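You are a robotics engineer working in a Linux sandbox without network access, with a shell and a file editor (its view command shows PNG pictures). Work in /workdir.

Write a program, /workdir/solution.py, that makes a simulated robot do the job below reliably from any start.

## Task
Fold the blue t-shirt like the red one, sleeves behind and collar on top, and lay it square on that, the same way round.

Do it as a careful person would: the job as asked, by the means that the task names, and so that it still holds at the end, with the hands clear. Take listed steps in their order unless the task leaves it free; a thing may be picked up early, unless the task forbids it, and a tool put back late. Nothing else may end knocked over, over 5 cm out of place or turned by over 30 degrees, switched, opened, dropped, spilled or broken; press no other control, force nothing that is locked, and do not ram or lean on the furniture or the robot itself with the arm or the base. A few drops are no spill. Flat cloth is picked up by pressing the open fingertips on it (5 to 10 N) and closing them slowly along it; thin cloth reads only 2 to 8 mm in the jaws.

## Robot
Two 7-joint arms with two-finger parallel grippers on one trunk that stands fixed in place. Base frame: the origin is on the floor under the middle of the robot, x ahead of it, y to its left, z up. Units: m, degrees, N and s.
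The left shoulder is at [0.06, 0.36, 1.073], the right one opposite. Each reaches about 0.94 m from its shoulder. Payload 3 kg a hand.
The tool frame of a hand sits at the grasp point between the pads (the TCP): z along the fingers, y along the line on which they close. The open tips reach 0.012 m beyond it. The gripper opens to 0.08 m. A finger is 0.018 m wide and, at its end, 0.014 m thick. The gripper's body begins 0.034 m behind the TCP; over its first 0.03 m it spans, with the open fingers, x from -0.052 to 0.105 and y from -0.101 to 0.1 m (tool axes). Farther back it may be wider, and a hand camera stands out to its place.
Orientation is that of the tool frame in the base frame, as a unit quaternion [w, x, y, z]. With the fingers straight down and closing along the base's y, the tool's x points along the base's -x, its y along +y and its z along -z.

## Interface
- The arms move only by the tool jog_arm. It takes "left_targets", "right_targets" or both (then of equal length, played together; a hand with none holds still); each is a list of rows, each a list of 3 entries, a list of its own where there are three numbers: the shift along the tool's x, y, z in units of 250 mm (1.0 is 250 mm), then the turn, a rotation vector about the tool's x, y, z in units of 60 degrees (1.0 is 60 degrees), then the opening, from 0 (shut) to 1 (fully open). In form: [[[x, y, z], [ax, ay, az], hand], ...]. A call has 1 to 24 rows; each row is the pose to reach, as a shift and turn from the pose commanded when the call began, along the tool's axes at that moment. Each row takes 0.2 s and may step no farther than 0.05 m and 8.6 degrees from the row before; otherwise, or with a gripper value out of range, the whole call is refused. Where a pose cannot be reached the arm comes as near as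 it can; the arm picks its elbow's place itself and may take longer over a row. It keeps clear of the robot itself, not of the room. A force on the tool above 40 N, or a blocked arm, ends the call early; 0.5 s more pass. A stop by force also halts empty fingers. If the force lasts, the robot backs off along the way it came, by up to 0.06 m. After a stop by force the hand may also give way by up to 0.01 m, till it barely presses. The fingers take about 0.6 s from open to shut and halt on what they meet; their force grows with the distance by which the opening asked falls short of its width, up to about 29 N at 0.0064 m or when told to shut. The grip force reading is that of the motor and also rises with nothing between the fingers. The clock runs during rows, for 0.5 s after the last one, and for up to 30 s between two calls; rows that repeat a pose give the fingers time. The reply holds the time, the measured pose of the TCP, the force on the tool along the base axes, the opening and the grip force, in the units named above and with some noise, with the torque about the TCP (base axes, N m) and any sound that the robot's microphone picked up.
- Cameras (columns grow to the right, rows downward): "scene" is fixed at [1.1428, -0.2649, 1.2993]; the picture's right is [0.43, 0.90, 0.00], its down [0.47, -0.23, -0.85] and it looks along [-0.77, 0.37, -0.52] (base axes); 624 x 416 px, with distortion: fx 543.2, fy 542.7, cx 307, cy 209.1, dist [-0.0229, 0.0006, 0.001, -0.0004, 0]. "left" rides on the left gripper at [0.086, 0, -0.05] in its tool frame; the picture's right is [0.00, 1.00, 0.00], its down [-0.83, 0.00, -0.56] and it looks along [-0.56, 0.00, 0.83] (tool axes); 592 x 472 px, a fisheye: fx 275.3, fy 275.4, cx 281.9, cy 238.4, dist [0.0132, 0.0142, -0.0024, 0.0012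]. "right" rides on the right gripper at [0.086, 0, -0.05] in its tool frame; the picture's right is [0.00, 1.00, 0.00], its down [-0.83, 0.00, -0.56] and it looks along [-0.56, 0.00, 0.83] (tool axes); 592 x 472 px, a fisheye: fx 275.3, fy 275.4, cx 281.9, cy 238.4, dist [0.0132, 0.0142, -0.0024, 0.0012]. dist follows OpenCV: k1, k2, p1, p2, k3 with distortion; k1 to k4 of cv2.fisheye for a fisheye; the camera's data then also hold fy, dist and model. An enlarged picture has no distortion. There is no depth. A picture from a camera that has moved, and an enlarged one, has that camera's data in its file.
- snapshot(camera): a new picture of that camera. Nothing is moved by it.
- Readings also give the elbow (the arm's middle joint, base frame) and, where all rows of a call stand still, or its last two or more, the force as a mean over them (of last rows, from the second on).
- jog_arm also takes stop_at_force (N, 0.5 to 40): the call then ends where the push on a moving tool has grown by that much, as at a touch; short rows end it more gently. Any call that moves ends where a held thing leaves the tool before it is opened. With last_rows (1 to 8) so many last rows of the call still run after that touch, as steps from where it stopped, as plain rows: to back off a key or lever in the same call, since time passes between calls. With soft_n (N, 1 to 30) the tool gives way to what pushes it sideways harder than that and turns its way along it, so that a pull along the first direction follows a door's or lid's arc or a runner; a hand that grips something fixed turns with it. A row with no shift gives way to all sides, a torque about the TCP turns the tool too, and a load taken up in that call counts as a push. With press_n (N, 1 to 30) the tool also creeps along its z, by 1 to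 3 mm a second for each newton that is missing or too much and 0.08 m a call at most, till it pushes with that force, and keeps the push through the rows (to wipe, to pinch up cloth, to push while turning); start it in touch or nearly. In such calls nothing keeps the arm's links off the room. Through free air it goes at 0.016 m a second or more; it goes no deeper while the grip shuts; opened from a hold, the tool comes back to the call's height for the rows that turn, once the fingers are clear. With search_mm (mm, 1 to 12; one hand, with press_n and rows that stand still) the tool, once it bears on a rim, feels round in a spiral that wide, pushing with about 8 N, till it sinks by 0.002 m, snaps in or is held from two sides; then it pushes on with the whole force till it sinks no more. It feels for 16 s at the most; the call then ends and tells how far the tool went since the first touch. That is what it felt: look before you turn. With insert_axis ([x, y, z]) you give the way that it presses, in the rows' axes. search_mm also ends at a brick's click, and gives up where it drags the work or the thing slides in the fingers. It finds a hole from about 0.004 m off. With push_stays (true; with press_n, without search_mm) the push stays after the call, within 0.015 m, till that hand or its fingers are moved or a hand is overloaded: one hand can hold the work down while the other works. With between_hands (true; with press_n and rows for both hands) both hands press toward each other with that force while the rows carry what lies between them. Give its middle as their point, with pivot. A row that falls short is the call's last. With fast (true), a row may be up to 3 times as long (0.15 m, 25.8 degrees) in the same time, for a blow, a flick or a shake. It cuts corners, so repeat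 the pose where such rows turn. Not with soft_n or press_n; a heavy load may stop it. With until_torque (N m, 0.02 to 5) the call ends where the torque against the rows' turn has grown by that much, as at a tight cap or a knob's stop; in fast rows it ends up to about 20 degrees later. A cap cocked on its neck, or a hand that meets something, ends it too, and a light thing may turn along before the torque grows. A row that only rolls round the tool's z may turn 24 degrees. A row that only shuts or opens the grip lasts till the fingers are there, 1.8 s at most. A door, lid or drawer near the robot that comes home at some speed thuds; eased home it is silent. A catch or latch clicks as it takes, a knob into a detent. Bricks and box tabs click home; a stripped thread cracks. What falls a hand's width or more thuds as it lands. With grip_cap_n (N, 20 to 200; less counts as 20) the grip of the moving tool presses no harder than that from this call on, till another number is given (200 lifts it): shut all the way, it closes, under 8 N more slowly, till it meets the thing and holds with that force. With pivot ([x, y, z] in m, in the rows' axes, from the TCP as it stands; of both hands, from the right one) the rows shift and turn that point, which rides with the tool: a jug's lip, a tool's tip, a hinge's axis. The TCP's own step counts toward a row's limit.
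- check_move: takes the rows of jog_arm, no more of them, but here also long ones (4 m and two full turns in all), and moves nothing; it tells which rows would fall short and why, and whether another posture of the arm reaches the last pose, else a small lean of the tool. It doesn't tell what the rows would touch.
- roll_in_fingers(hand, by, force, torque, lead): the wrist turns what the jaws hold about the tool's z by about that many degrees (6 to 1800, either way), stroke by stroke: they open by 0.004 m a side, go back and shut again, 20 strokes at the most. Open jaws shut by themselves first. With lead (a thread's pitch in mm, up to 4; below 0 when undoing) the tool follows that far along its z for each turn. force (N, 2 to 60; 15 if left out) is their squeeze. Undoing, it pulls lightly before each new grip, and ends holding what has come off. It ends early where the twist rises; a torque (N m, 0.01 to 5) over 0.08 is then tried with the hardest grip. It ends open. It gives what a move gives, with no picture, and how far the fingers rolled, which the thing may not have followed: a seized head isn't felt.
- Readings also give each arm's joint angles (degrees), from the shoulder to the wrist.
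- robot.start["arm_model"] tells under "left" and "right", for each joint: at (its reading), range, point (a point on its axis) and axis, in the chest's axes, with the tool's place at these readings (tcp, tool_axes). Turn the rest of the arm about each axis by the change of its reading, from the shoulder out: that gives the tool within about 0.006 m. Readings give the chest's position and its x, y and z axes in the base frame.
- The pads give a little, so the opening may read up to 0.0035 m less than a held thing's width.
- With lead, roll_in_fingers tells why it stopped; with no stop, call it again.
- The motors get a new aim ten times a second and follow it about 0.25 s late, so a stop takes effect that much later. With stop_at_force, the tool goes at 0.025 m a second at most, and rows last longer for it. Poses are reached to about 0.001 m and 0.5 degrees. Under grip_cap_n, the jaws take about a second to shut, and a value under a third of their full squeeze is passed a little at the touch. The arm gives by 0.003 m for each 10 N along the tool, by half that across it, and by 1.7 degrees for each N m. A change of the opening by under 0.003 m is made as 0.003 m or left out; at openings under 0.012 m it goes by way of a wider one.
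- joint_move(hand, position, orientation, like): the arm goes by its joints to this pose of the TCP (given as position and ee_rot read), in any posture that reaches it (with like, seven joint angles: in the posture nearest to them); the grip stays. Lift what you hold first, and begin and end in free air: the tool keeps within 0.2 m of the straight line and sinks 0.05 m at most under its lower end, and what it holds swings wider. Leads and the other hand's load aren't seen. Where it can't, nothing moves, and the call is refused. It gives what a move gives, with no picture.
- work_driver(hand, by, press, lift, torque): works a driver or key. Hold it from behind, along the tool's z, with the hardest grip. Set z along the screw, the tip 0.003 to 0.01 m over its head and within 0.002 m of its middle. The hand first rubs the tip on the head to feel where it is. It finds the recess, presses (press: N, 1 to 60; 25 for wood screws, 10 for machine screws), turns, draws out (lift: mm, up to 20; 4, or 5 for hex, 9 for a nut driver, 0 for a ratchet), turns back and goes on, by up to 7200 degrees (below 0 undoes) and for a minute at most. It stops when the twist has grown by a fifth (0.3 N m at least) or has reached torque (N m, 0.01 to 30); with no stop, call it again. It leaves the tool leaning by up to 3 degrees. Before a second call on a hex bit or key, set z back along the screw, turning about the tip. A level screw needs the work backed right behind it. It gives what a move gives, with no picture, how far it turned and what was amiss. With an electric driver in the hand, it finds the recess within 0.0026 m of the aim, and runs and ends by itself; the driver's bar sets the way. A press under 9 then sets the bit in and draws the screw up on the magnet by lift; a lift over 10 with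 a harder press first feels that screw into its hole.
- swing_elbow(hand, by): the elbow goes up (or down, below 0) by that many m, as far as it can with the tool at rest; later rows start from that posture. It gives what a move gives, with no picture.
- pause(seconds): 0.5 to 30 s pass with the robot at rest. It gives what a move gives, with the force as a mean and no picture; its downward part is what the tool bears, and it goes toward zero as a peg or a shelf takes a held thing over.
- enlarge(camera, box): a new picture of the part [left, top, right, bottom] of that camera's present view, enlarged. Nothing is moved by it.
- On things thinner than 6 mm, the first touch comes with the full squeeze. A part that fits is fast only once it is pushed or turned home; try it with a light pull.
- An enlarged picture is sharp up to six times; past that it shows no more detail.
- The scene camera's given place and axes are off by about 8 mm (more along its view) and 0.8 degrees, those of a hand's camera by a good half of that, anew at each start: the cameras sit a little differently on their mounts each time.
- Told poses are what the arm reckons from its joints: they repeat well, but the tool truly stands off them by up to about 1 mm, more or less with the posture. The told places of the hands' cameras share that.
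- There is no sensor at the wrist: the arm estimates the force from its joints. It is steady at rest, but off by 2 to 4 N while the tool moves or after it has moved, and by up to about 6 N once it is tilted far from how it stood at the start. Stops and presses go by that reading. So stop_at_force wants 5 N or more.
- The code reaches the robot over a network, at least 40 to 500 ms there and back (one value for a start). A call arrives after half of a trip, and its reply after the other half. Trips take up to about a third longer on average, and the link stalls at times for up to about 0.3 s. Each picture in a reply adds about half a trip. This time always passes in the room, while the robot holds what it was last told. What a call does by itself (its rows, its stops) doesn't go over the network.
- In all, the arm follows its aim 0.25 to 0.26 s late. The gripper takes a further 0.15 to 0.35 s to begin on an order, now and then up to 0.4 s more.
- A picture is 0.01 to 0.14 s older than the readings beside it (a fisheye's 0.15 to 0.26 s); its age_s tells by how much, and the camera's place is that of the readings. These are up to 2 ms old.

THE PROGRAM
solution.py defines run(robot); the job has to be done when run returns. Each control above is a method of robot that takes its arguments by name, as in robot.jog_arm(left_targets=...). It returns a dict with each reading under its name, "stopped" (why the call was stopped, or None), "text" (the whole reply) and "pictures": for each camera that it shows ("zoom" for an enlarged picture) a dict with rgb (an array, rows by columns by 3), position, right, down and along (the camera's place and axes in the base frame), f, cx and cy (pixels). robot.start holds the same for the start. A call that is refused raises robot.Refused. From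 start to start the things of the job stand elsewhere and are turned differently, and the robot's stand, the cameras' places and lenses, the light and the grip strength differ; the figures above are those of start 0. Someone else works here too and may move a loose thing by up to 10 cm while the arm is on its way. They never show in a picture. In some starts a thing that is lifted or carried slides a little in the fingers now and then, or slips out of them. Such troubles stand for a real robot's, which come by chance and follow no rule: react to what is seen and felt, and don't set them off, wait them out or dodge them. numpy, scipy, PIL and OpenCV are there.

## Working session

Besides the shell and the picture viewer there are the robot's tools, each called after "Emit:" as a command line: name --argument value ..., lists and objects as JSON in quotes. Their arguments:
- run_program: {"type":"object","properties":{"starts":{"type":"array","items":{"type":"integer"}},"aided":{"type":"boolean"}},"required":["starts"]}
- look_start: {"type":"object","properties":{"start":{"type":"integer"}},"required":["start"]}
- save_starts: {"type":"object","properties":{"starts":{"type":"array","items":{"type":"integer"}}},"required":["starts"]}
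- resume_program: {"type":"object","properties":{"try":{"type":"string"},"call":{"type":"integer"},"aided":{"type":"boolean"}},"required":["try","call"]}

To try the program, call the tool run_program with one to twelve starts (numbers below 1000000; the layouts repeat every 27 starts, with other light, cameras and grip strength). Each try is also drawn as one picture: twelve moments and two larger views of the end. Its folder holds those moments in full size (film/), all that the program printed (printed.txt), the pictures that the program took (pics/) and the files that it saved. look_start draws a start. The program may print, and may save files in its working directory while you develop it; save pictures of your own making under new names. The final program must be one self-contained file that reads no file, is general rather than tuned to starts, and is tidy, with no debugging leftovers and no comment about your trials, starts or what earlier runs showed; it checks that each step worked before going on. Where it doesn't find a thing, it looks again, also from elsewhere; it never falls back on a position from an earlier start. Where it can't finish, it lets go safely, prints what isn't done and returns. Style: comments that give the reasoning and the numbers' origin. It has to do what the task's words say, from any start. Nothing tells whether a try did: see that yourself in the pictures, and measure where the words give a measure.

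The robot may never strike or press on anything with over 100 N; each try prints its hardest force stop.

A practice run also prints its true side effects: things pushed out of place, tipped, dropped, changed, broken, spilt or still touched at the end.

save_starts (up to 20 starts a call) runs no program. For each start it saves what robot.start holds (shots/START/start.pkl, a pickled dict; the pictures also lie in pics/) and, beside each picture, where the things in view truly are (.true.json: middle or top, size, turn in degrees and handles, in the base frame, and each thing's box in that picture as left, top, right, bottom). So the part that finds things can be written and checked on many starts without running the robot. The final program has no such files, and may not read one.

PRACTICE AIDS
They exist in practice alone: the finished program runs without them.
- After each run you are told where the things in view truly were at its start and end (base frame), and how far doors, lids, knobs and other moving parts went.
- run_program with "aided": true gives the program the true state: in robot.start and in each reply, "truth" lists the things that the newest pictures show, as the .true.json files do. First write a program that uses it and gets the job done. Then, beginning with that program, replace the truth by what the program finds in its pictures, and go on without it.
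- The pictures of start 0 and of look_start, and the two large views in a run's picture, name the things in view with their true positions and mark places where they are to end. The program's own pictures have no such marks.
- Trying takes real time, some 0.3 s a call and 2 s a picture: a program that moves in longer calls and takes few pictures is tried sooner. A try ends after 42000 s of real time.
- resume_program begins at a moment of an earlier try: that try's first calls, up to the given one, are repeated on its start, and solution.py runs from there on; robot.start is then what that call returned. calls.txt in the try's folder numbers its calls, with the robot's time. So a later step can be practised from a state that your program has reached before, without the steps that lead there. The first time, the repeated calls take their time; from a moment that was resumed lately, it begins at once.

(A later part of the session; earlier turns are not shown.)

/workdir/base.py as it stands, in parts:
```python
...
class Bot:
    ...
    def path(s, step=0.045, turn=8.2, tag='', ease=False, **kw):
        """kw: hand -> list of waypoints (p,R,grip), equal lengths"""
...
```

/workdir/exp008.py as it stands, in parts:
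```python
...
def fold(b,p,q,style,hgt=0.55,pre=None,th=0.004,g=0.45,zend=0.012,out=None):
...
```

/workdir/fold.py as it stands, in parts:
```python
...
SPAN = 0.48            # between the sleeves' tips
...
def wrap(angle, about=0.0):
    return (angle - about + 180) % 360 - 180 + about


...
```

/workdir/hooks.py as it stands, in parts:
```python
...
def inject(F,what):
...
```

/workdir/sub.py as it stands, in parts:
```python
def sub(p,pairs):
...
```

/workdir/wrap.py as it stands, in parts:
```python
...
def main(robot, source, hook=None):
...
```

```bash
cd /workdir && cat src/e_steps.py | tail -n +331; cat hooks.py wrap.py sm.sh
```

```text
    def take_cuff(self):
        """Pinch the corner that is most like a sleeve's tip; returns the hand that has it."""
        planner, pile = self.planner, self.planner.pile
        outline = self.find_shirt()
        # Other folds may lie over the sleeve: go deep into a corner only if its tip can't be had.
        spots = [(misfit + penalty, at(spot, self.level + LAYER), inward)
                 for misfit, tip, inward in find_corners(outline) for depth, penalty in ((0.011, 0), (0.07, 5))
                 if planner.table.outside(spot := tip + depth * unit(inward), corner=0.08) < -0.01]
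        if pile.outside(self.shirt) < -0.03:
            # On the pile, one finger must stay on top, or they take the red shirt along. So they may get
            # the front alone, which pulls the shirt open like a tube, except at the shoulders' seams.
            self.lay = pile.frame, True
            spots = [(0, at(spot, pile.top + 0.05), pile.frame.angle + turn)
                     for spot in pile.frame.world([(pile.half[0] - 0.03, y) for y in (0.06, -0.06)])
                     for turn in (90, -90) if cv2.pointPolygonTest(outline.astype('f4'), spot.tolist(), False) > 0]
        spots += [(20, at(self.shirt, pile.top + 0.05), pile.frame.angle)]
        ways = []
        for misfit, spot, inward in spots:
            again = sum(np.linalg.norm(spot - before) < 0.015 for before in self.pinched)
            for hand in HANDS:
                # The shirt comes to lie front up if each hand has the sleeve of its own side.
                if self.lay:
                    wrong = 10 * ((SIGN[hand] * self.lay[0].local(spot)[1] > 0) != self.lay[1])
                else:
                    wrong = 2 * (hand == 'right')
                for turn in (0, 20, -20, 40, -40, 180):
                    cost, poses, _ = planner.postures(hand, spot + TIP * UP, inward + turn, 0, 0, True)
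                    if cost[0] < 1.5:
                        ways.append((misfit + cost[0] + wrong + abs(turn) / 90 + 1.5 * again, hand, poses[0], spot))
        if not ways:
            raise Failed('no corner of the shirt is in reach')
        _, hand, pose, spot = min(ways, key=lambda way: way[0])
        self.pinched.append(spot)
        self.take({hand: pose}, 0.6, outline if spot[2] < pile.top else None, 0.05)
        return hand

    def hang(self, holder):
        """Hold the shirt up, its lowest corner 0.18 over the table; returns the point that it hangs from."""
        arms = self.arms
        now = arms.pose(holder)
        hook = Pose(np.array([0.49, 0.1 * SIGN[holder], self.level + 0.69]), -57 * SIGN[holder], 0, 0, 0.0)
        straight_up = now._replace(p=at(now.p, max(now.p[2], self.level + 0.3)),
                                   yaw=now.yaw + wrap(hook.yaw - now.yaw) / 3)
        arms.move([{holder: straight_up}, {holder: hook}], ease=True)
        self.check_hold([holder])
        return arms.position(holder)

    def side_pose(self, tip, heading, distance):
        """A level hand, its camera below, that points at a tip from some distance."""
        return Pose(tip - at(distance * unit(heading), 0), heading, 88, 0, 1.0)

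    def look_at_tips(self, taker, hook):
        """The lowest tip of the hanging shirt and, if it hangs by a sleeve, the other sleeve's tip (or None)."""
        pics = []
        for heading in (92, 80, 104, 116):    # as wide a spread of views as the arm allows
            pose = self.side_pose(hook - 0.48 * UP, -SIGN[taker] * heading, 0.31)
            self.arms.move([{taker: pose}], step=0.07, turn=16, slack=0.06)
            pics.append(self.arms.picture(taker))
        tips = hanging_tips(pics, hook)
        # From a sleeve's tip the hem's far corner hangs lowest, and the other sleeve ends about 0.02 short
        # of it. From a corner of the hem, the second tip is the collar's, and ends 0.04 short.
        reach = [np.linalg.norm(tip - hook) for tip in tips]
        if len(tips) > 1 and reach[1] > SPAN - 0.02 and reach[0] - reach[1] < 0.034:
            return tips[0], tips[1]
        return tips[0] if tips else None, None

    def turn_holder(self, holder, by):
        """Turn the hanging shirt, which follows to within 5 degrees; returns how far the wrist allowed."""
        now = self.arms.pose(holder)
        twist = wrap(now.yaw - easy_yaw(holder, now.p))
        by = np.clip(wrap(twist + by), 10 - WRIST_RANGE, WRIST_RANGE - 10) - twist
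        self.arms.move([{holder: now._replace(yaw=now.yaw + by)}], ease=True)
        self.check_hold([holder])
        return by

    def take_hanging_tip(self, holder, hook):
        """The free hand takes the other sleeve's tip, or else the lowest; returns whether it has the sleeve."""
        arms, taker, s = self.arms, OTHER[holder], SIGN[holder]
        turns = [40, -85, -45]                # the gap between sleeve and hem shows from few sides only
        misses = 0
        self.reach_out([taker])
        while misses < 3:
            lowest, sleeve = self.look_at_tips(taker, hook)
            if sleeve is None and turns and (lowest is None or np.linalg.norm(lowest - hook) > FULL_DROP):
                self.turn_holder(holder, s * turns.pop(0))
                continue
            if lowest is None:
                break
            tip = lowest
            if sleeve is not None:
                # Turn the sleeve towards the taker, so that the hem hangs behind it; after a miss more exactly so.
                by, leeway = wrap(-50 * s - bearing(sleeve - hook)), 50 - 25 * misses
                behind = wrap(-80 * s - bearing(sleeve - lowest), by)
                by = self.turn_holder(holder, np.clip(by, behind - leeway, behind + leeway))
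                tip = hook + Rotation.from_euler('z', by, degrees=True).apply(sleeve - hook)
            before, on = (self.side_pose(tip + 0.02 * UP, 100 * s, d) for d in (0.12, -0.011))
            arms.move([{taker: before}])
            arms.move([{taker: on}], step=0.03, slack=0.01)
            arms.stay({taker: [0]})
            good = ONE_PART <= arms.width(taker) < TWO_PARTS
            if arms.width(taker) >= HELD and (good or misses == 2):
                return sleeve is not None and good
            misses += 1
            arms.stay({taker: [1]})
            arms.move([{taker: before}])
        raise Failed('no tip of the hanging shirt was caught')

    def swing_level(self, goal, span):
        """The taut, upright line between the hands swings level about its middle."""
        start = {h: self.arms.pose(h) for h in HANDS}
        swing = []
        for f in (0.25, 0.5, 0.75):
            places = {h: (1 - f) * start[h].p + f * goal[h].p for h in HANDS}
            half = places['left'] - places['right']
            half *= (span - 0.015) / 2 / np.linalg.norm(half)
            swing.append({h: Pose(sum(places.values()) / 2 + SIGN[h] * half, a.yaw + f * wrap(b.yaw - a.yaw),
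                                  a.lean + f * (b.lean - a.lean), a.roll + f * (b.roll - a.roll), 0.0)
                          for h, a, b in ((h, start[h], goal[h]) for h in HANDS)})
        self.arms.move(swing + [goal], ease=True)
        self.check_hold()

    def spread(self):
        """From a heap to the shirt lying front up."""
        arms = self.arms
        holder = self.take_cuff()
        for hand_overs in range(4):
            by_sleeves = self.take_hanging_tip(holder, self.hang(holder))
            # The shirt's weight keeps it taut between the hands, so their distance is the span to keep.
            span = np.linalg.norm(arms.position('left') - arms.position('right')) - 0.012
            if by_sleeves or hand_overs == 3:
                break
            # Hung by its lowest tip in turn, the shirt soon hangs by a sleeve.
            ends = np.array([[0.48, span / 2 - 0.02], [0.48, 0.02 - span / 2]])
            self.swing_level(self.planner.pair(ends, self.level + 0.6)[1], span)
            arms.stay({holder: [1]})
            arms.move([{holder: self.rest(holder)}], step=0.07, turn=16)
            arms.pause(1.5)                   # it swings
            holder = OTHER[holder]
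        frame = self.places[0]
        stations = self.planner.spreading(frame, span)[1]
        self.swing_level(stations[0], span)
        arms.move(stations[1:], slack=0.03)
        self.check_hold()
        self.release(0.5)
        self.shirt, self.lay = frame.world((-0.1, 0)), (frame.moved(-0.1), True)

    # ------------------------------------------------------------ 2. halving

    def halve(self):
        """From the spread shirt to the doubled one."""
        planner, guess = self.planner, self.lay[0]
        self.look_at_pile()
        frame, outline = measure_spread(self.look(guess.origin), guess, planner.table)
        cost, station = planner.pinching(frame.world([(0, HALF_HOLD), (0, -HALF_HOLD)]))
        if cost > HOPELESS:
            raise Failed('the middle of the spread shirt is out of reach')
        self.take(station, 0.42, outline)
        frame = self.places[1]
        stations = planner.halving(frame)[1]
        self.carry_and_lay(stations)
        self.arms.raise_elbows()              # meanwhile the shirt stops swinging
        self.arms.move(stations[1:], step=0.03)
        self.release(0.3)
        self.shirt, self.lay = frame.world((0.11, 0)), (frame.moved(0.11), True)

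    # ------------------------------------------------------------ 3. stacking

    def stack(self):
        """From the doubled shirt to the parcel on the pile."""
        arms, planner, guess = self.arms, self.planner, self.lay[0]
        self.look_at_pile()
        frame, length, outline = measure_halved(self.look(guess.origin), guess, planner.table)
        if self.shift.any():
            self.home = planner.pile.frame.origin if self.home is None else self.home
            self.slide_pile(self.shift, 0)
            self.shift = np.zeros(3)
            self.look_at_pile()
        _, side, order, ends = planner.side_hold(frame, planner.stacking_costs(), length)
        cost, station = planner.pinching(ends, 2)
        if cost > HOPELESS:
            raise Failed('the side of the doubled shirt is out of reach')
        self.take(station, 0.65, outline, least=TWO_PARTS)     # both halves have to be in the jaws
        self.carry_and_lay(planner.stacking(side, order, length)[1])
        planner.pile = track_pile([arms.picture(h) for h in HANDS], planner.pile)
        stations = planner.stacking(side, order, length)[1]
        arms.move(stations[:4], step=0.03)
        arms.move(stations[4:], step=0.03)
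        self.release(0.35)
        self.shirt, self.lay = planner.pile.frame.origin, None

    def check(self):
        self.shirt = self.planner.pile.frame.origin
        if measure_parcel(self.look(self.shirt), self.planner.pile) > 1:
            raise Failed('the parcel is not neat')
        self.parcel = True


def run(robot):
    folder = Folder(robot)
    steps = [folder.survey, folder.spread, folder.halve, folder.stack, folder.check, folder.return_pile]
    troubles = Failed, robot.Refused, ValueError, IndexError, cv2.error    # the last three: a senseless picture
    stage = 0
    for _ in range(ATTEMPTS):
        try:
            while stage < len(steps):
                steps[stage]()
                stage += 1
            print('The blue shirt lies folded on the red one.')
            return
        except troubles as trouble:
            print(f'Mishap in the step "{steps[stage].__name__}": {trouble}.')
            if isinstance(trouble, FaceDown):
                folder.lay = folder.lay[0], False
            # However the shirt lies now, spreading it again makes a clean beginning.
            if not folder.parcel and not isinstance(trouble, Moved):
                stage = min(stage, 1)
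            with suppress(*troubles):
                folder.put_down()
                if stage == 1:
                    folder.return_pile()
    print('Not done:', 'the pile is not back in its place.' if folder.parcel
          else 'the blue shirt does not lie neatly folded on the red one.')
import numpy as np
def once(F,name,after):
    orig=getattr(F.Folder,name); st={'n':0}
    def g(self,*a,**k):
        r=orig(self,*a,**k); st['n']+=1
        after(self,st['n'])
        return r
    setattr(F.Folder,name,g)
def inject(F,what):
    def fail(self,n):
        if n==1: raise F.Failed('INJECTED '+what)
    if what in('spread','halve','stack'): once(F,what,fail)
    if what in('slip_halve','slip_stack'):
        def slip(self,n):
            if n==(1 if what=='slip_halve' else 2):
                h='left' if what=='slip_halve' else 'right'
                self.arms.stay({h:[0.6]}); self.arms.pause(1); self.arms.stay({h:[0]}); self.check_hold()
        once(F,'carry_and_lay',slip)
    if what=='drop':
        def drop(self,n):
            if n==1:
                h=[h for h in F.HANDS if self.arms.grip[h]==0][0]
                raise F.Failed('INJECTED while hanging')
        once(F,'hang',drop)
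    if what=='wrong':
        def setlay(self,n):
            if n==1: self.lay=(self.lay[0],False); raise F.Failed('INJECTED wrong side')
        once(F,'spread',setlay)
def push_test(F,robot,f):
    a=f.arms; pile=f.planner.pile
    print('pile',pile)
    def red():
        r=robot.snapshot(camera='scene'); print([t for t in r['truth'] if 'blue' not in t['name']])
    red()
    yaw=pile.frame.angle-90
    P=lambda y,z,lean:F.Pose(F.at(pile.frame.world((0,y)),f.level+z),yaw,lean,0,1.0)
    f.travel({'left':P(0.125,0.022,0),'right':f.rest('right')})
    a.picture('left')
    for y in (0.10,0.07):
        a.move([{'left':P(y,0.022,0)}],step=0.01,slack=0.01); print(a.reply['left_force'])
    a.picture('left'); red()
    a.move([{'left':P(0.04,0.022,0)}],step=0.012,slack=0.01); print(a.reply['left_force'])
    a.picture('left'); red()
    a.move([{'left':P(0.06,0.022,0)}],step=0.012,slack=0.01)
    f.part_arms()
def survey_test(F,robot,k):
    import pickle
    f=F.Folder(robot); a=f.arms; pics=[]
    orig=a.picture
    def pic(c):
        p=orig(c); pics.append((c,p)); return p
    a.picture=pic
    try: f.survey()
    except F.Failed as e: print('survey failed',e); f.part_arms()
    pickle.dump((pics,a.mounts,f.level),open('pics.pkl','wb'))
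    return f
def reach_test(F,f):
    a=f.arms; f.part_arms()
    for holder in F.HANDS:
        taker=F.OTHER[holder]
        hook=F.Pose(np.array([0.49,0.1*F.SIGN[holder],f.level+0.69]),-57*F.SIGN[holder],0,0,1.0)
        a.move([{holder:hook}],step=0.08,turn=18)
        f.reach_out(taker)
        for heading in (92,80,104,116,92,80,104,116):
            try: a.move([{taker:f.side_pose(hook.p-0.48*F.UP,-F.SIGN[taker]*heading,0.31)}],step=0.07,turn=16,slack=0.06,resumes=0)
            except F.Failed as e: print('heading',heading,e)
            print(taker,heading,a.reply[taker+'_joint angles'])
        f.part_arms()
    for h in F.HANDS:
        f.reach_out(h); print('before',a.reply[h+'_joint angles']); a.unwind(h); print('after',a.reply[h+'_joint angles'],a.reply['text'][:300])
        try:
            a.reply=a.robot.joint_move(hand=h,position=a.position(h).tolist(),orientation=list(a.reply[h+'_ee_rot']),like=[0,10,0,*a.reply[h+'_joint angles'][3:]])
        except a.robot.Refused as e: print('refused',e)
        f.part_arms()

def slide_test(F,f,robot):
    def red():
        r=robot.snapshot(camera='scene'); print([(t['centre'],t['yaw']) for t in r['truth'] if 'folded' in t['name']],f.planner.pile.frame)
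    f.look_at_pile(); red(); f.home=f.planner.pile.frame.origin
    sh=f.planner.pile_shift(); print('shift',sh)
    f.slide_pile(np.array([-0.01,-0.04]),0); red(); f.return_pile(); red()

def rows_for(F,a,stations):
    o={}
    for h in stations[0]:
        p0,r0=a.position(h),a.rotation(h)
        o[h+'_targets']=[[((s[h].p-p0)@r0/0.25).tolist(),(F.Rotation.from_matrix(r0.T@F.orient(s[h].yaw,s[h].lean,s[h].roll)).as_rotvec(degrees=True)/60).tolist(),0.0] for s in stations]
    return o
def gap_of(F,st):
    b={h:F.arm_shape(h,q.p,F.orient(q.yaw,q.lean,q.roll)[:,2]) for h,q in st.items()}
    g=np.linalg.norm(b['left'][1][:,None]-b['right'][1],axis=-1)-F.BALL_RADII-F.BALL_RADII[:,None]
    return g.min(),max(v[0] for v in b.values()),min(v[0] for v in b.values())
def meet_test(F,robot,k,n=40):
    """hands face each other in the air and close in till the arms would meet"""
    import pickle,time
    rng=np.random.default_rng(k); f=F.Folder(robot); f.level=0.73; a=f.arms; out=[]
    a.stay({h:[0] for h in F.HANDS})
    def station(c,yaw,span,z,L,T):
        return {h:F.Pose(F.at(c+F.SIGN[h]*span/2*F.unit(yaw),z),yaw+90+90*F.SIGN[h],L[i],F.SIGN[h]*T[i],0.0) for i,h in enumerate(F.HANDS)}
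    while len(out)<n:
        c=np.array([rng.uniform(0.33,0.8),rng.uniform(-0.5,0.5)]); yaw=90+rng.uniform(-100,100); z=rng.uniform(0.95,1.05)
        L=rng.uniform(-28,14,2); T=rng.uniform(-50,50,2); span=rng.choice([0.17,0.17,0.28,0.28,0.44])
        st=station(c,yaw,span,z,L,T); g,hi,lo=gap_of(F,st)
        far=station(c,yaw,span+0.12,z,L,T); g2,hi2,lo2=gap_of(F,far)
        near=station(c,yaw,span-0.09,z,L,T)
        if not(0.0<g<0.05 and hi<0.70 and lo2>0.3 and g2>0.07 and hi2<0.715 and gap_of(F,near)[0]<0.0) or max(abs(F.wrap(q.yaw-F.easy_yaw(h,q.p))) for h,q in st.items())>140: continue
        try:
            a.move([far],step=0.12,turn=22,resumes=1); a.raise_elbows()
        except F.Failed as e:
            print('skip',e); out.append((None,far,{x:y for x,y in a.reply.items() if x!='pictures'},None))
            try: f.part_arms()
            except F.Failed: pass
            continue
        t=time.time(); ck=robot.check_move(**rows_for(F,a,[station(c,yaw,s,z,L,T) for s in np.linspace(span+0.11,span-0.09,21)]))['text']; t=time.time()-t
        a.move([near],step=0.005,slack=np.inf)
        print('check',round(t,1),ck[:300].replace('\n',' | '))
        out.append((st,{h:a.pose(h) for h in F.HANDS},{x:y for x,y in a.reply.items() if x!='pictures'},ck))
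        pickle.dump(out,open('meet.pkl','wb'))
        a.move([far],slack=np.inf)
        if any(a.is_wound(h) for h in F.HANDS):
            f.part_arms(); [f.reach_out(h) for h in F.HANDS]
    f.part_arms(); return True

def repush(F,robot,dz,slant,step,chunks=1,dist=0.235,grip=1.0):
    f=F.Folder(robot); f.level=0.728; a=f.arms
    def red():
        r=robot.snapshot(camera='scene'); print([(t['name'][:12],t.get('centre'),t.get('yaw'),t.get('size')) for t in r['truth'] if 'shirt' in t['name']])
    red()
    q=a.pose('left'); way=F.at(F.unit(q.yaw+180),0); print(q)
    q=q._replace(p=q.p+dz*F.UP,lean=-slant,grip=grip)
    if dz or slant!=42 or grip!=1: a.move([{'left':q}],step=0.008,slack=np.inf)
    for i in range(chunks):
        a.move([{'left':q._replace(p=q.p+way*dist*(i+1)/chunks)}],step=step,slack=np.inf)
        print(a.reply['left_force'],a.reply['left_ft_torque'],a.reply['stopped'])
        if a.reply['stopped']: print(a.reply['text']); break
    pic=a.picture('scene'); c,r,_=F.project(pic,a.position('left')+0.05*way)
    robot.enlarge(camera='scene',box=[int(c-90),int(r-80),int(min(c+90,623)),int(r+40)])
    a.picture('left'); red()
    return True

def jm_test(F,robot,k):
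    f=F.Folder(robot); f.level=0.73; a=f.arms; rng=np.random.default_rng(k)
    J=lambda h:np.round(a.reply[h+'_joint angles']).astype(int).tolist()
    def jm(h,p,yaw,like):
        x,y,z,w=F.Rotation.from_matrix(F.orient(yaw)).as_quat(); b=J(h); t=a.reply['t']
        try:
            a.reply=robot.joint_move(hand=h,position=list(map(float,p)),orientation=[w,x,y,z],like=list(map(float,like)))
            print('JM',h,p,'like',like,b,'->',J(h),round(a.reply['t']-t,1),a.reply['stopped'])
        except robot.Refused as e: print('JM',h,p,like,b,'refused',e)
    f.part_arms()
    for h in F.HANDS:
        s=F.SIGN[h]
        for p,like in (([0.6,0.42*s,1.06],[0,5,0,112,0,63,0]),([0.68,0.42*s,1.03],[0,20,0,100,0,60,0]),([0.62,0.42*s,0.96],[0,15,0,115,0,50,0]),(f.rest(h).p.round(2).tolist(),[0,-33,20*s,147,0,63,30*s])):
            for w in (130,-130):
                jm(h,[0.68,0.3*s,1.03],0,[w,-30,-w,100,0,60,0])
                jm(h,p,0,like)
        f.part_arms()
    return True
"""dev wrapper: logs calls and truth"""
import sys, os, time, traceback, pickle, glob, types, numpy as np
class Spy:
    def __init__(s, robot): s._r=robot; s.start=robot.start; s.Refused=robot.Refused; s.t0=time.time(); s.n=0; s.log=[]
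    def __getattr__(s,name):
        f=getattr(s._r,name)
        def call(**kw):
            r=f(**kw); s.n+=1
            st=[x.name for x in traceback.extract_stack()[:-1] if x.filename=='fold'][1:]
            st='>'.join(x for x in st if x[0]!='<' and x not in('play',))
            if name in('check_move','enlarge'): return r
            if name=='snapshot':
                t=[t for t in r.get('truth',[]) if 'blue' in t['name']]
                fn=sorted(glob.glob('pics/*.png'))[-1]
                print(f'   {s.n} {fn} {st}',*( [t[0]['own_corners'],t[0]['neck'],t[0]['lies_open'],t[0]['top_z']] if t else []))
                s.log.append((fn,st,{k:v for k,v in r.items() if k!='pictures'}))
                pickle.dump(s.log,open('snaps.pkl','wb'))
            else:
                n=len(kw.get('left_targets') or kw.get('right_targets') or [])
                extra=[l for l in r['text'].split('\n') if ':' not in l or 'short' in l]
                print(f"{s.n} [{time.time()-s.t0:.0f}] t={r['t']} {st} n{n}{'F' if kw.get('fast') else ''}",*[f"{h[0]}{np.round(r[h+'_position'],3).tolist()} F{r[h+'_force'][2]} w{r[h+'_width']} e{np.round(r[h+'_elbow'],2).tolist()+np.round(r[h+'_joint angles'][:2]).astype(int).tolist()}" for h in ('left','right')],('!! '+str(r['stopped'])) if r['stopped'] else '',*['!! '+e for e in extra if e.strip()])
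            return r
        return call
def main(robot, source, hook=None):
    sys.stdout=open('log.txt','w',buffering=1)
    open('fold_used.py','w').write(source)
    F=types.ModuleType('fold'); sys.modules['fold']=F
    try:
        exec(compile(source,'fold','exec'),F.__dict__)
        k=int(os.getcwd().split('start')[-1].split('_')[0]); init=F.Folder.__init__
        def keep(self,r): init(self,r); F.me=self
        F.Folder.__init__=keep
        spy=Spy(robot)
        if not (hook and hook(F,spy,k)): F.run(spy)
    except Exception: print(traceback.format_exc())
    try: pickle.dump({a:b for a,b in F.me.__dict__.items() if a not in('arms','survey_pics')},open('state.pkl','wb'))
    except Exception as e: print(e)
    sys.stdout=sys.__stdout__
#!/bin/bash
for d in runs/$1_*; do echo "== ${d#runs/} $(grep '^[0-9]* \[' $d/log.txt | tail -1 | cut -d' ' -f1-3)"; grep -v "pics/" $d/log.txt | grep -v "^[0-9]* \[" | cut -c1-250; grep '!!' $d/log.txt | sed 's/ l\[.*w[0-9.]* e\[[^]]*\]//' | cut -c1-300; done
```

```bash
cd /workdir && grep -n "^SPAN" fold.py && python3 - <<'E'
from sub import sub
import inspect,sub as S
print(inspect.getsource(S))
E
sed -n 500,545p fold.py
```

```text
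37:SPAN = 0.48            # between the sleeves' tips
def sub(p,pairs):
    s=open(p).read()
    for a,b in pairs:
        if isinstance(a,tuple):
            assert s.count(a[0])==1,(p,a[0],s.count(a[0]))
            i=s.index(a[0]); j=s.index(a[1],i); s=s[:i]+b+s[j:]
        else:
            assert s.count(a)==1,(p,a,s.count(a)); s=s.replace(a,b)
    open(p,'w').write(s)

    widths = [edge_line(outline, frame, side, 0.02, 0.14)[0] for side in (1, -1)]
    # Beyond these limits the hem would stick out, or the parcel be too long or lopsided.
    if back < CREASE - 0.015 or length > LENGTH + 0.014 or abs(neck[1]) > 0.022 or np.abs(widths).min() < 0.125:
        raise Failed(f'the doubled shirt is askew ({length:.3f} long, collar {abs(neck[1]):.3f} off its middle)')
    # The top half's centre line runs through print and collar; go half way from the fold's normal to it.
    return frame.moved(0, 0, np.degrees(neck[1] / NECK) / 2), length, outline


def measure_parcel(pic, pile):
    """How far the parcel is from neat: the worst of its faults, as a share of what the task allows."""
    view = TopView(pic, pile.frame, pile.top - 0.015, 0.2)
    if view.area(opened(is_red(view.rgb), 2) & (pile.outside(view.xy) > 0.012)) > 0.025**2:
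        raise Failed('the pile has shifted from under the parcel')
    view = TopView(pic, pile.frame, pile.top + 0.02, 0.3)
    blob, outline, _ = shirt_shape(view)
    neck = collar_on_top(view, blob, pile.frame, pile.half[0] - 0.07)
    rim = pile.frame.local(outline)
    low, high = rim.min(0), rim.max(0)
    edges = np.abs(np.r_[low + pile.half, high - pile.half]).max()
    size = np.abs(high - low - 2 * pile.half - 0.003).max()    # from above, the pile's rounded rim hides that much
    # Whatever reaches beyond the straight run of a side or of the fold sticks out.
    out = []
    for turn, axis in ((0, 0), (180, 0), (90, 1)):
        frame = pile.frame.moved(0, 0, turn)
        offset, slope = edge_line(outline, frame, 1, 0.03 - pile.half[axis], pile.half[axis] - 0.03)
        p = frame.local(outline)
        out.append((p[:, 1] - offset - slope * p[:, 0]).max())
        edges = max(edges, abs(offset - pile.half[1 - axis]))
    filled = view.area(blob) / np.prod(high - low)
    off_centre = abs(neck[1] - (low[1] + high[1]) / 2)
    print(f'The parcel is off by {edges:.3f} at its edges, {size:.3f} in size and {off_centre:.3f} at the collar;'
          f' it sticks out by {max(out):.3f} and fills {filled:.0%} of its rectangle.')
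    return max(max(edges, size, off_centre) / 0.025, max(out) / 0.015, (1 - filled) / 0.22)


def lies_as_before(pic, outline, z, spot, radius):
    """Whether the shirt around a spot still has the outline that was measured."""
    view = TopView(pic, Frame(spot, 0), z, radius, 0.002)
    cells = np.round((outline - view.xy[0, 0]) / view.step).astype('i4')
    was = cv2.fillPoly(np.zeros(view.seen.shape, 'u1'), [cells], 1)
    now = is_blue(view.rgb)
    gone, come = view.seen & ~now & shrunk(was, 6), now & ~grown(was, 6)
    # The print isn't blue: allow for its area where the view is large enough to hold it.
    allowed = 0.04 * view.area(view.seen)
    return view.area(come) < allowed and view.area(gone) < allowed + 1.3 * DISC**2 * (radius > 0.1)
```

```bash
cd /workdir && python3 - <<'E'
from sub import sub
sub('src/e_steps.py',[("if len(tips) > 1 and reach[1] > SPAN - 0.02 and reach[0] - reach[1] < 0.034:","if len(tips) > 1 and reach[0] > SPAN and reach[1] > max(SPAN - 0.02, reach[0] - 0.034):")])
E
python3 -c "import dev"; awk 'length>120' fold.py; cp -r src src_045
cat > solution.py <<'E'
import sys; sys.path.insert(0,'/workdir')
import wrap, hooks
def hook(F,spy,k):
    F.ATTEMPTS=3
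    hooks.inject(F,'wrong' if k in (933,941,952,956) else 'stack')
def run(robot): wrap.main(robot,open('/workdir/fold.py').read(),hook)
E
python3 -c "print([(k,k%27) for k in (863,930,932,933,935,937,939,941,944,946,952,956)])"
```

```text
[(863, 26), (930, 12), (932, 14), (933, 15), (935, 17), (937, 19), (939, 21), (941, 23), (944, 26), (946, 1), (952, 7), (956, 11)]
```

Emit:
run_program --starts '[863,930,932,933,935,937,939,941,944,946,952,956]' --aided true

```text
start 863: the program ran to its end; ended at 620 s after 269 calls; force stops 0; side effects: none; picture: runs/045_start863/film.png
truly, at the start (base frame, m): blue t-shirt middle [0.649, -0.069, 0.752], its own corners (two of the hem, then the upper outer ends) [[0.64, -0.123, 0.733], [0.647, -0.062, 0.732], [0.719, -0.076, 0.731], [0.53, -0.041, 0.732]], the middle of its top edge [0.646, -0.011, 0.732], 22% lying open; folded red t-shirt middle [0.491, 0.155, 0.761], turned -41.0 degrees; folded white t-shirt middle [0.495, 0.164, 0.74], turned -42.0 degrees
truly, at the end (base frame, m): blue t-shirt middle [0.489, 0.151, 0.783], its own corners (two of the hem, then the upper outer ends) [[0.531, 0.241, 0.773], [0.556, 0.202, 0.773], [0.489, 0.181, 0.773], [0.543, 0.144, 0.781]], the middle of its top edge [0.562, 0.241, 0.773], 28% lying open; folded red t-shirt middle [0.492, 0.155, 0.761], turned -41.0 degrees; folded white t-shirt middle [0.495, 0.164, 0.74], turned -42.0 degrees
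truly, parts that move: lotto drum crank turns from 0 (shut) to 360 (open) degrees: -0 at the start, -0 to -0 on the way, -0 at the end

start 930: the program ran to its end; ended at 547 s after 267 calls; force stops 0; side effects: none; picture: runs/045_start930/film.png
truly, at the start (base frame, m): blue t-shirt middle [0.719, -0.076, 0.752], its own corners (two of the hem, then the upper outer ends) [[0.683, -0.119, 0.733], [0.72, -0.069, 0.732], [0.774, -0.119, 0.731], [0.63, 0.009, 0.732]], the middle of its top edge [0.745, -0.025, 0.732], 22% lying open; folded red t-shirt middle [0.563, 0.093, 0.761], turned -46.0 degrees; folded white t-shirt middle [0.568, 0.097, 0.74], turned -47.0 degrees
truly, at the end (base frame, m): blue t-shirt middle [0.558, 0.085, 0.786], its own corners (two of the hem, then the upper outer ends) [[0.615, 0.165, 0.773], [0.611, 0.137, 0.774], [0.557, 0.114, 0.773], [0.606, 0.08, 0.795]], the middle of its top edge [0.642, 0.163, 0.773], 27% lying open; folded red t-shirt middle [0.562, 0.09, 0.761], turned -46.0 degrees; folded white t-shirt middle [0.567, 0.096, 0.74], turned -47.0 degrees
truly, parts that move: lotto drum crank turns from 0 (shut) to 360 (open) degrees: -0 at the start, -0 to -0 on the way, -0 at the end

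start 932: the program ran to its end; ended at 618 s after 327 calls; force stops 1, the hardest at 40 N; side effects: none; picture: runs/045_start932/film.png
truly, at the start (base frame, m): blue t-shirt middle [0.673, -0.081, 0.752], its own corners (two of the hem, then the upper outer ends) [[0.66, -0.135, 0.733], [0.67, -0.074, 0.732], [0.742, -0.093, 0.731], [0.554, -0.047, 0.732]], the middle of its top edge [0.672, -0.023, 0.732], 22% lying open; folded red t-shirt middle [0.442, 0.159, 0.761], turned -20.0 degrees; folded white t-shirt middle [0.446, 0.163, 0.74], turned -22.0 degrees
truly, at the end (base frame, m): blue t-shirt middle [0.716, -0.141, 0.742], its own corners (two of the hem, then the upper outer ends) [[0.549, 0.089, 0.736], [0.566, -0.177, 0.732], [0.919, -0.234, 0.758], [0.681, -0.235, 0.731]], the middle of its top edge [0.822, -0.251, 0.736], 41% lying open
truly, parts that move: lotto drum crank turns from 0 (shut) to 360 (open) degrees: -0 at the start, -0 to -0 on the way, -0 at the end

start 933: the program ran to its end; ended at 541 s after 327 calls; force stops 0; side effects: none; picture: runs/045_start933/film.png
truly, at the start (base frame, m): blue t-shirt middle [0.479, -0.429, 0.752], its own corners (two of the hem, then the upper outer ends) [[0.428, -0.45, 0.733], [0.484, -0.423, 0.732], [0.51, -0.492, 0.731], [0.44, -0.312, 0.732]], the middle of its top edge [0.527, -0.396, 0.732], 22% lying open; folded red t-shirt middle [0.494, -0.092, 0.761], turned -93.0 degrees; folded white t-shirt middle [0.501, -0.094, 0.74], turned -94.0 degrees
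truly, at the end (base frame, m): blue t-shirt middle [0.469, -0.454, 0.737], its own corners (two of the hem, then the upper outer ends) [[0.527, -0.185, 0.747], [0.402, -0.413, 0.741], [0.541, -0.711, 0.742], [0.255, -0.364, 0.728]], the middle of its top edge [0.381, -0.596, 0.732], 65% lying open

start 935: the program ran to its end; ended at 883 s after 534 calls; force stops 0; side effects: none; picture: runs/045_start935/film.png
truly, at the start (base frame, m): blue t-shirt middle [0.629, 0.071, 0.752], its own corners (two of the hem, then the upper outer ends) [[0.602, 0.023, 0.733], [0.629, 0.078, 0.732], [0.692, 0.041, 0.731], [0.525, 0.137, 0.732]], the middle of its top edge [0.645, 0.127, 0.732], 22% lying open; folded red t-shirt middle [0.461, 0.3, 0.761], turned -25.0 degrees; folded white t-shirt middle [0.463, 0.307, 0.74], turned -26.0 degrees
truly, at the end (base frame, m): blue t-shirt middle [0.654, -0.062, 0.729], its own corners (two of the hem, then the upper outer ends) [[0.629, -0.16, 0.731], [0.919, -0.151, 0.732], [0.661, -0.221, 0.621], [0.543, 0.189, 0.732]], the middle of its top edge [0.483, -0.055, 0.711], 58% lying open; folded red t-shirt middle [0.461, 0.3, 0.761], turned -25.0 degrees

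start 937: the program ran to its end; ended at 440 s after 239 calls; force stops 0; side effects: child tee on the floor; picture: runs/045_start937/film.png
truly, at the start (base frame, m): blue t-shirt middle [0.421, -0.431, 0.752], its own corners (two of the hem, then the upper outer ends) [[0.367, -0.444, 0.733], [0.426, -0.426, 0.732], [0.44, -0.499, 0.731], [0.401, -0.31, 0.732]], the middle of its top edge [0.473, -0.406, 0.732], 22% lying open; folded red t-shirt middle [0.542, -0.147, 0.761], turned -82.0 degrees; folded white t-shirt middle [0.55, -0.139, 0.74], turned -83.0 degrees
truly, at the end (base frame, m): blue t-shirt middle [0.273, 0.056, 0.026], its own corners (two of the hem, then the upper outer ends) [[0.23, 0.006, 0.008], [0.212, 0.157, 0.01], [0.135, 0.146, 0.049], [0.338, 0.008, 0.001]], the middle of its top edge [0.238, -0.046, 0.016], 29% lying open

start 939: the program ran to its end; ended at 632 s after 344 calls; force stops 0; side effects: none; picture: runs/045_start939/film.png
truly, at the start (base frame, m): blue t-shirt middle [0.623, -0.1, 0.752], its own corners (two of the hem, then the upper outer ends) [[0.602, -0.151, 0.733], [0.622, -0.093, 0.732], [0.689, -0.123, 0.731], [0.513, -0.044, 0.732]], the middle of its top edge [0.634, -0.043, 0.732], 22% lying open; folded red t-shirt middle [0.488, 0.189, 0.761], turned -38.0 degrees; folded white t-shirt middle [0.49, 0.2, 0.74], turned -39.0 degrees
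truly, at the end (base frame, m): blue t-shirt middle [0.484, 0.184, 0.785], its own corners (two of the hem, then the upper outer ends) [[0.526, 0.274, 0.773], [0.532, 0.243, 0.773], [0.488, 0.218, 0.773], [0.531, 0.177, 0.784]], the middle of its top edge [0.554, 0.276, 0.773], 28% lying open; folded red t-shirt middle [0.488, 0.189, 0.761], turned -38.0 degrees; folded white t-shirt middle [0.49, 0.2, 0.74], turned -39.0 degrees
truly, parts that move: lotto drum crank turns from 0 (shut) to 360 (open) degrees: -0 at the start, -0 to -0 on the way, -0 at the end

start 941: the program ran to its end; ended at 482 s after 249 calls; force stops 0; side effects: none; picture: runs/045_start941/film.png
truly, at the start (base frame, m): blue t-shirt middle [0.623, -0.079, 0.752], its own corners (two of the hem, then the upper outer ends) [[0.605, -0.131, 0.733], [0.622, -0.072, 0.732], [0.691, -0.097, 0.731], [0.509, -0.032, 0.732]], the middle of its top edge [0.629, -0.021, 0.732], 22% lying open; folded red t-shirt middle [0.443, 0.183, 0.761], turned -31.0 degrees; folded white t-shirt middle [0.443, 0.194, 0.74], turned -32.0 degrees
truly, at the end (base frame, m): blue t-shirt middle [0.441, 0.175, 0.785], its own corners (two of the hem, then the upper outer ends) [[0.468, 0.261, 0.773], [0.522, 0.225, 0.774], [0.438, 0.218, 0.772], [0.495, 0.176, 0.792]], the middle of its top edge [0.498, 0.28, 0.773], 29% lying open; folded red t-shirt middle [0.443, 0.183, 0.761], turned -31.0 degrees; folded white t-shirt middle [0.443, 0.194, 0.74], turned -32.0 degrees

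start 944: the program ran to its end; ended at 783 s after 489 calls; force stops 0; side effects: none; picture: runs/045_start944/film.png
truly, at the start (base frame, m): blue t-shirt middle [0.649, -0.069, 0.752], its own corners (two of the hem, then the upper outer ends) [[0.64, -0.123, 0.733], [0.647, -0.062, 0.732], [0.719, -0.076, 0.731], [0.53, -0.041, 0.732]], the middle of its top edge [0.646, -0.011, 0.732], 22% lying open; folded red t-shirt middle [0.491, 0.155, 0.761], turned -41.0 degrees; folded white t-shirt middle [0.495, 0.164, 0.74], turned -42.0 degrees
truly, at the end (base frame, m): blue t-shirt middle [0.713, -0.135, 0.739], its own corners (two of the hem, then the upper outer ends) [[0.551, 0.081, 0.763], [0.759, -0.084, 0.759], [0.888, -0.282, 0.731], [0.549, -0.236, 0.733]], the middle of its top edge [0.813, -0.261, 0.732], 47% lying open
truly, parts that move: lotto drum crank turns from 0 (shut) to 360 (open) degrees: -0 at the start, -0 to -0 on the way, -0 at the end

start 946: the program ran to its end; ended at 655 s after 318 calls; force stops 0; side effects: none; picture: runs/045_start946/film.png
truly, at the start (base frame, m): blue t-shirt middle [0.62, -0.026, 0.752], its own corners (two of the hem, then the upper outer ends) [[0.602, -0.079, 0.733], [0.619, -0.019, 0.732], [0.687, -0.046, 0.731], [0.507, 0.022, 0.732]], the middle of its top edge [0.627, 0.031, 0.732], 22% lying open; folded red t-shirt middle [0.416, 0.213, 0.761], turned -52.0 degrees; folded white t-shirt middle [0.425, 0.214, 0.74], turned -53.0 degrees
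truly, at the end (base frame, m): blue t-shirt middle [0.41, 0.207, 0.786], its own corners (two of the hem, then the upper outer ends) [[0.473, 0.295, 0.773], [0.454, 0.251, 0.775], [0.412, 0.238, 0.773], [0.46, 0.189, 0.785]], the middle of its top edge [0.503, 0.277, 0.773], 27% lying open; folded red t-shirt middle [0.416, 0.214, 0.761], turned -52.0 degrees; folded white t-shirt middle [0.425, 0.214, 0.74], turned -53.0 degrees

start 952: the program ran to its end; ended at 540 s after 266 calls; force stops 0; side effects: none; picture: runs/045_start952/film.png
truly, at the start (base frame, m): blue t-shirt middle [0.717, 0.09, 0.752], its own corners (two of the hem, then the upper outer ends) [[0.67, 0.06, 0.733], [0.72, 0.097, 0.732], [0.758, 0.034, 0.731], [0.658, 0.198, 0.732]], the middle of its top edge [0.758, 0.131, 0.732], 22% lying open; folded red t-shirt middle [0.781, 0.405, 0.761], turned -97.0 degrees; folded white t-shirt middle [0.787, 0.399, 0.74], turned -98.0 degrees
truly, at the end (base frame, m): blue t-shirt middle [0.688, -0.007, 0.724], its own corners (two of the hem, then the upper outer ends) [[0.54, -0.152, 0.636], [0.553, 0.143, 0.622], [0.802, 0.233, 0.731], [0.809, -0.249, 0.738]], the middle of its top edge [0.723, -0.009, 0.732], 61% lying open

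start 956: the program ran to its end; ended at 476 s after 229 calls; force stops 1, the hardest at 40 N; side effects: none; picture: runs/045_start956/film.png
truly, at the start (base frame, m): blue t-shirt middle [0.683, -0.051, 0.752], its own corners (two of the hem, then the upper outer ends) [[0.67, -0.105, 0.733], [0.681, -0.044, 0.732], [0.752, -0.064, 0.731], [0.565, -0.014, 0.732]], the middle of its top edge [0.684, 0.007, 0.732], 22% lying open; folded red t-shirt middle [0.485, 0.229, 0.761], turned -26.0 degrees; folded white t-shirt middle [0.487, 0.237, 0.74], turned -27.0 degrees
truly, at the end (base frame, m): blue t-shirt middle [0.482, 0.224, 0.786], its own corners (two of the hem, then the upper outer ends) [[0.509, 0.299, 0.777], [0.526, 0.291, 0.773], [0.47, 0.249, 0.772], [0.538, 0.232, 0.792]], the middle of its top edge [0.534, 0.329, 0.773], 28% lying open; folded red t-shirt middle [0.483, 0.231, 0.761], turned -26.0 degrees; folded white t-shirt middle [0.485, 0.238, 0.74], turned -27.0 degrees
```

```bash
cd /workdir && cp good_043.py solution.py; ./sm.sh 045
```

```text
== 045_start863 268 [4828] t=619.1
Mishap in the step "g": INJECTED stack.
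The parcel is off by 0.005 at its edges, 0.004 in size and 0.000 at the collar; it sticks out by 0.003 and fills 92% of its rectangle.
The blue shirt lies folded on the red one.
== 045_start930 266 [4612] t=546.6
Mishap in the step "g": INJECTED stack.
The parcel is off by 0.007 at its edges, 0.008 in size and 0.008 at the collar; it sticks out by 0.006 and fills 91% of its rectangle.
The blue shirt lies folded on the red one.
== 045_start932 327 [5289] t=617.6
Mishap in the step "halve": the spread shirt does not lie flat.
Mishap in the step "g": INJECTED stack.
Mishap in the step "halve": an edge of the shirt is missing.
Not done: the blue shirt does not lie neatly folded on the red one.
101 [1315] t=202.7 spread>take_cuff>take>stay n2 !! stopped in row 2 (left hand): the force on the tool passed its limit at 40 N (the readings are from after the stop); the commanded pose is now the measured one
176 [3171] t=355.3 put_down>part_arms>move n9F  !! left hand out of reach, approached as far as the arm can: row 5 (row 5: joint 5, 6 at its end (1 is at the shoulder); short by 0.021 m and 7.0 degrees)
== 045_start933 327 [4584] t=540.7
Mishap in the step "g": INJECTED wrong side.
Mishap in the step "halve": the spread shirt shows its back.
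Mishap in the step "halve": the spread shirt does not lie flat.
Not done: the blue shirt does not lie neatly folded on the red one.
== 045_start935 534 [6850] t=883.1
Mishap in the step "g": INJECTED stack.
Mishap in the step "halve": the spread shirt does not lie flat.
Mishap in the step "halve": the spread shirt does not lie flat.
Not done: the blue shirt does not lie neatly folded on the red one.
141 [2416] t=292.1 put_down>part_arms>move n8F  !! left hand out of reach, approached as far as the arm can: row 4 (row 4: joint 1, 5, 6 at its end (1 is at the shoulder); short by 0.024 m and 12.0 degrees)
== 045_start937 239 [3924] t=440.0
Mishap in the step "g": INJECTED stack.
Mishap in the step "spread": no tip of the hanging shirt was caught.
Mishap in the step "spread": the blue shirt was not found.
Not done: the blue shirt does not lie neatly folded on the red one.
== 045_start939 343 [5322] t=631.2
Mishap in the step "g": INJECTED stack.
The parcel is off by 0.006 at its edges, 0.007 in size and 0.005 at the collar; it sticks out by 0.005 and fills 92% of its rectangle.
The blue shirt lies folded on the red one.
135 [2436] t=279.4 put_down>part_arms>move n8F  !! left hand out of reach, approached as far as the arm can: row 3 (row 3: joint 1, 5, 6 at its end (1 is at the shoulder); short by 0.004 m and 2.0 degrees)
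331 [5310] t=610.1 check>look>travel>move n12F  !! left hand out of reach, approached as far as the arm can: row 2 (row 2: joint 5, 6 at its end (1 is at the shoulder); short by 0.056 m and 1.0 degrees)
334 [5313] t=614.0 check>look>travel>move>move n10F  !! left hand out of reach, approached as far as the arm can: row 4 (row 4: joint 5, 6 at its end (1 is at the shoulder); short by 0.022 m and 12.0 degrees)
337 [5315] t=618.7 check>look>travel>part_arms>move n6F  !! left hand out of reach, approached as far as the arm can: row 1 (row 1: joint 5, 6 at its end (1 is at the shoulder); short by 0.052 m and 14.0 degrees)
== 045_start941 248 [4226] t=481.6
Mishap in the step "g": INJECTED wrong side.
Mishap in the step "halve": the spread shirt shows its back.
The parcel is off by 0.011 at its edges, 0.008 in size and 0.009 at the collar; it sticks out by 0.002 and fills 91% of its rectangle.
The blue shirt lies folded on the red one.
== 045_start944 489 [6166] t=782.7
Mishap in the step "g": the doubled shirt is askew (0.252 long, collar 0.000 off its middle).
Mishap in the step "g": the doubled shirt is askew (0.252 long, collar 0.001 off its middle).
Mishap in the step "halve": the spread shirt does not lie flat.
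Not done: the blue shirt does not lie neatly folded on the red one.
== 045_start946 317 [5286] t=654.1
Mishap in the step "g": INJECTED stack.
Mishap in the step "spread": no tip of the hanging shirt was caught.
The parcel is off by 0.009 at its edges, 0.008 in size and 0.005 at the collar; it sticks out by 0.003 and fills 88% of its rectangle.
The blue shirt lies folded on the red one.
== 045_start952 266 [4397] t=540.2
Mishap in the step "g": INJECTED wrong side.
Mishap in the step "halve": an edge of the shirt is missing.
Mishap in the step "halve": the spread shirt shows its back.
Not done: the blue shirt does not lie neatly folded on the red one.
192 [3791] t=400.8 spread>take_cuff>find_shirt>look>travel>move n13F  !! right hand out of reach, approached as far as the arm can: row 3 (row 3: the arm is stretched; short by 0.003 m and 7.0 degrees)
195 [3794] t=405.4 spread>take_cuff>find_shirt>look>travel>move>move n10F  !! right hand out of reach, approached as far as the arm can: row 1 (row 1: the arm is stretched; short by 0.005 m and 15.0 degrees)
== 045_start956 228 [3844] t=475.2
Mishap in the step "g": INJECTED wrong side.
Mishap in the step "halve": the spread shirt shows its back.
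The parcel is off by 0.006 at its edges, 0.005 in size and 0.002 at the collar; it sticks out by 0.002 and fills 90% of its rectangle.
The blue shirt lies folded on the red one.
152 [2263] t=310.1 spread>take_cuff>take>stay n2 !! stopped in row 2 (right hand): the force on the tool passed its limit at 40 N (the readings are from after the stop); the commanded pose is now the measured one
```

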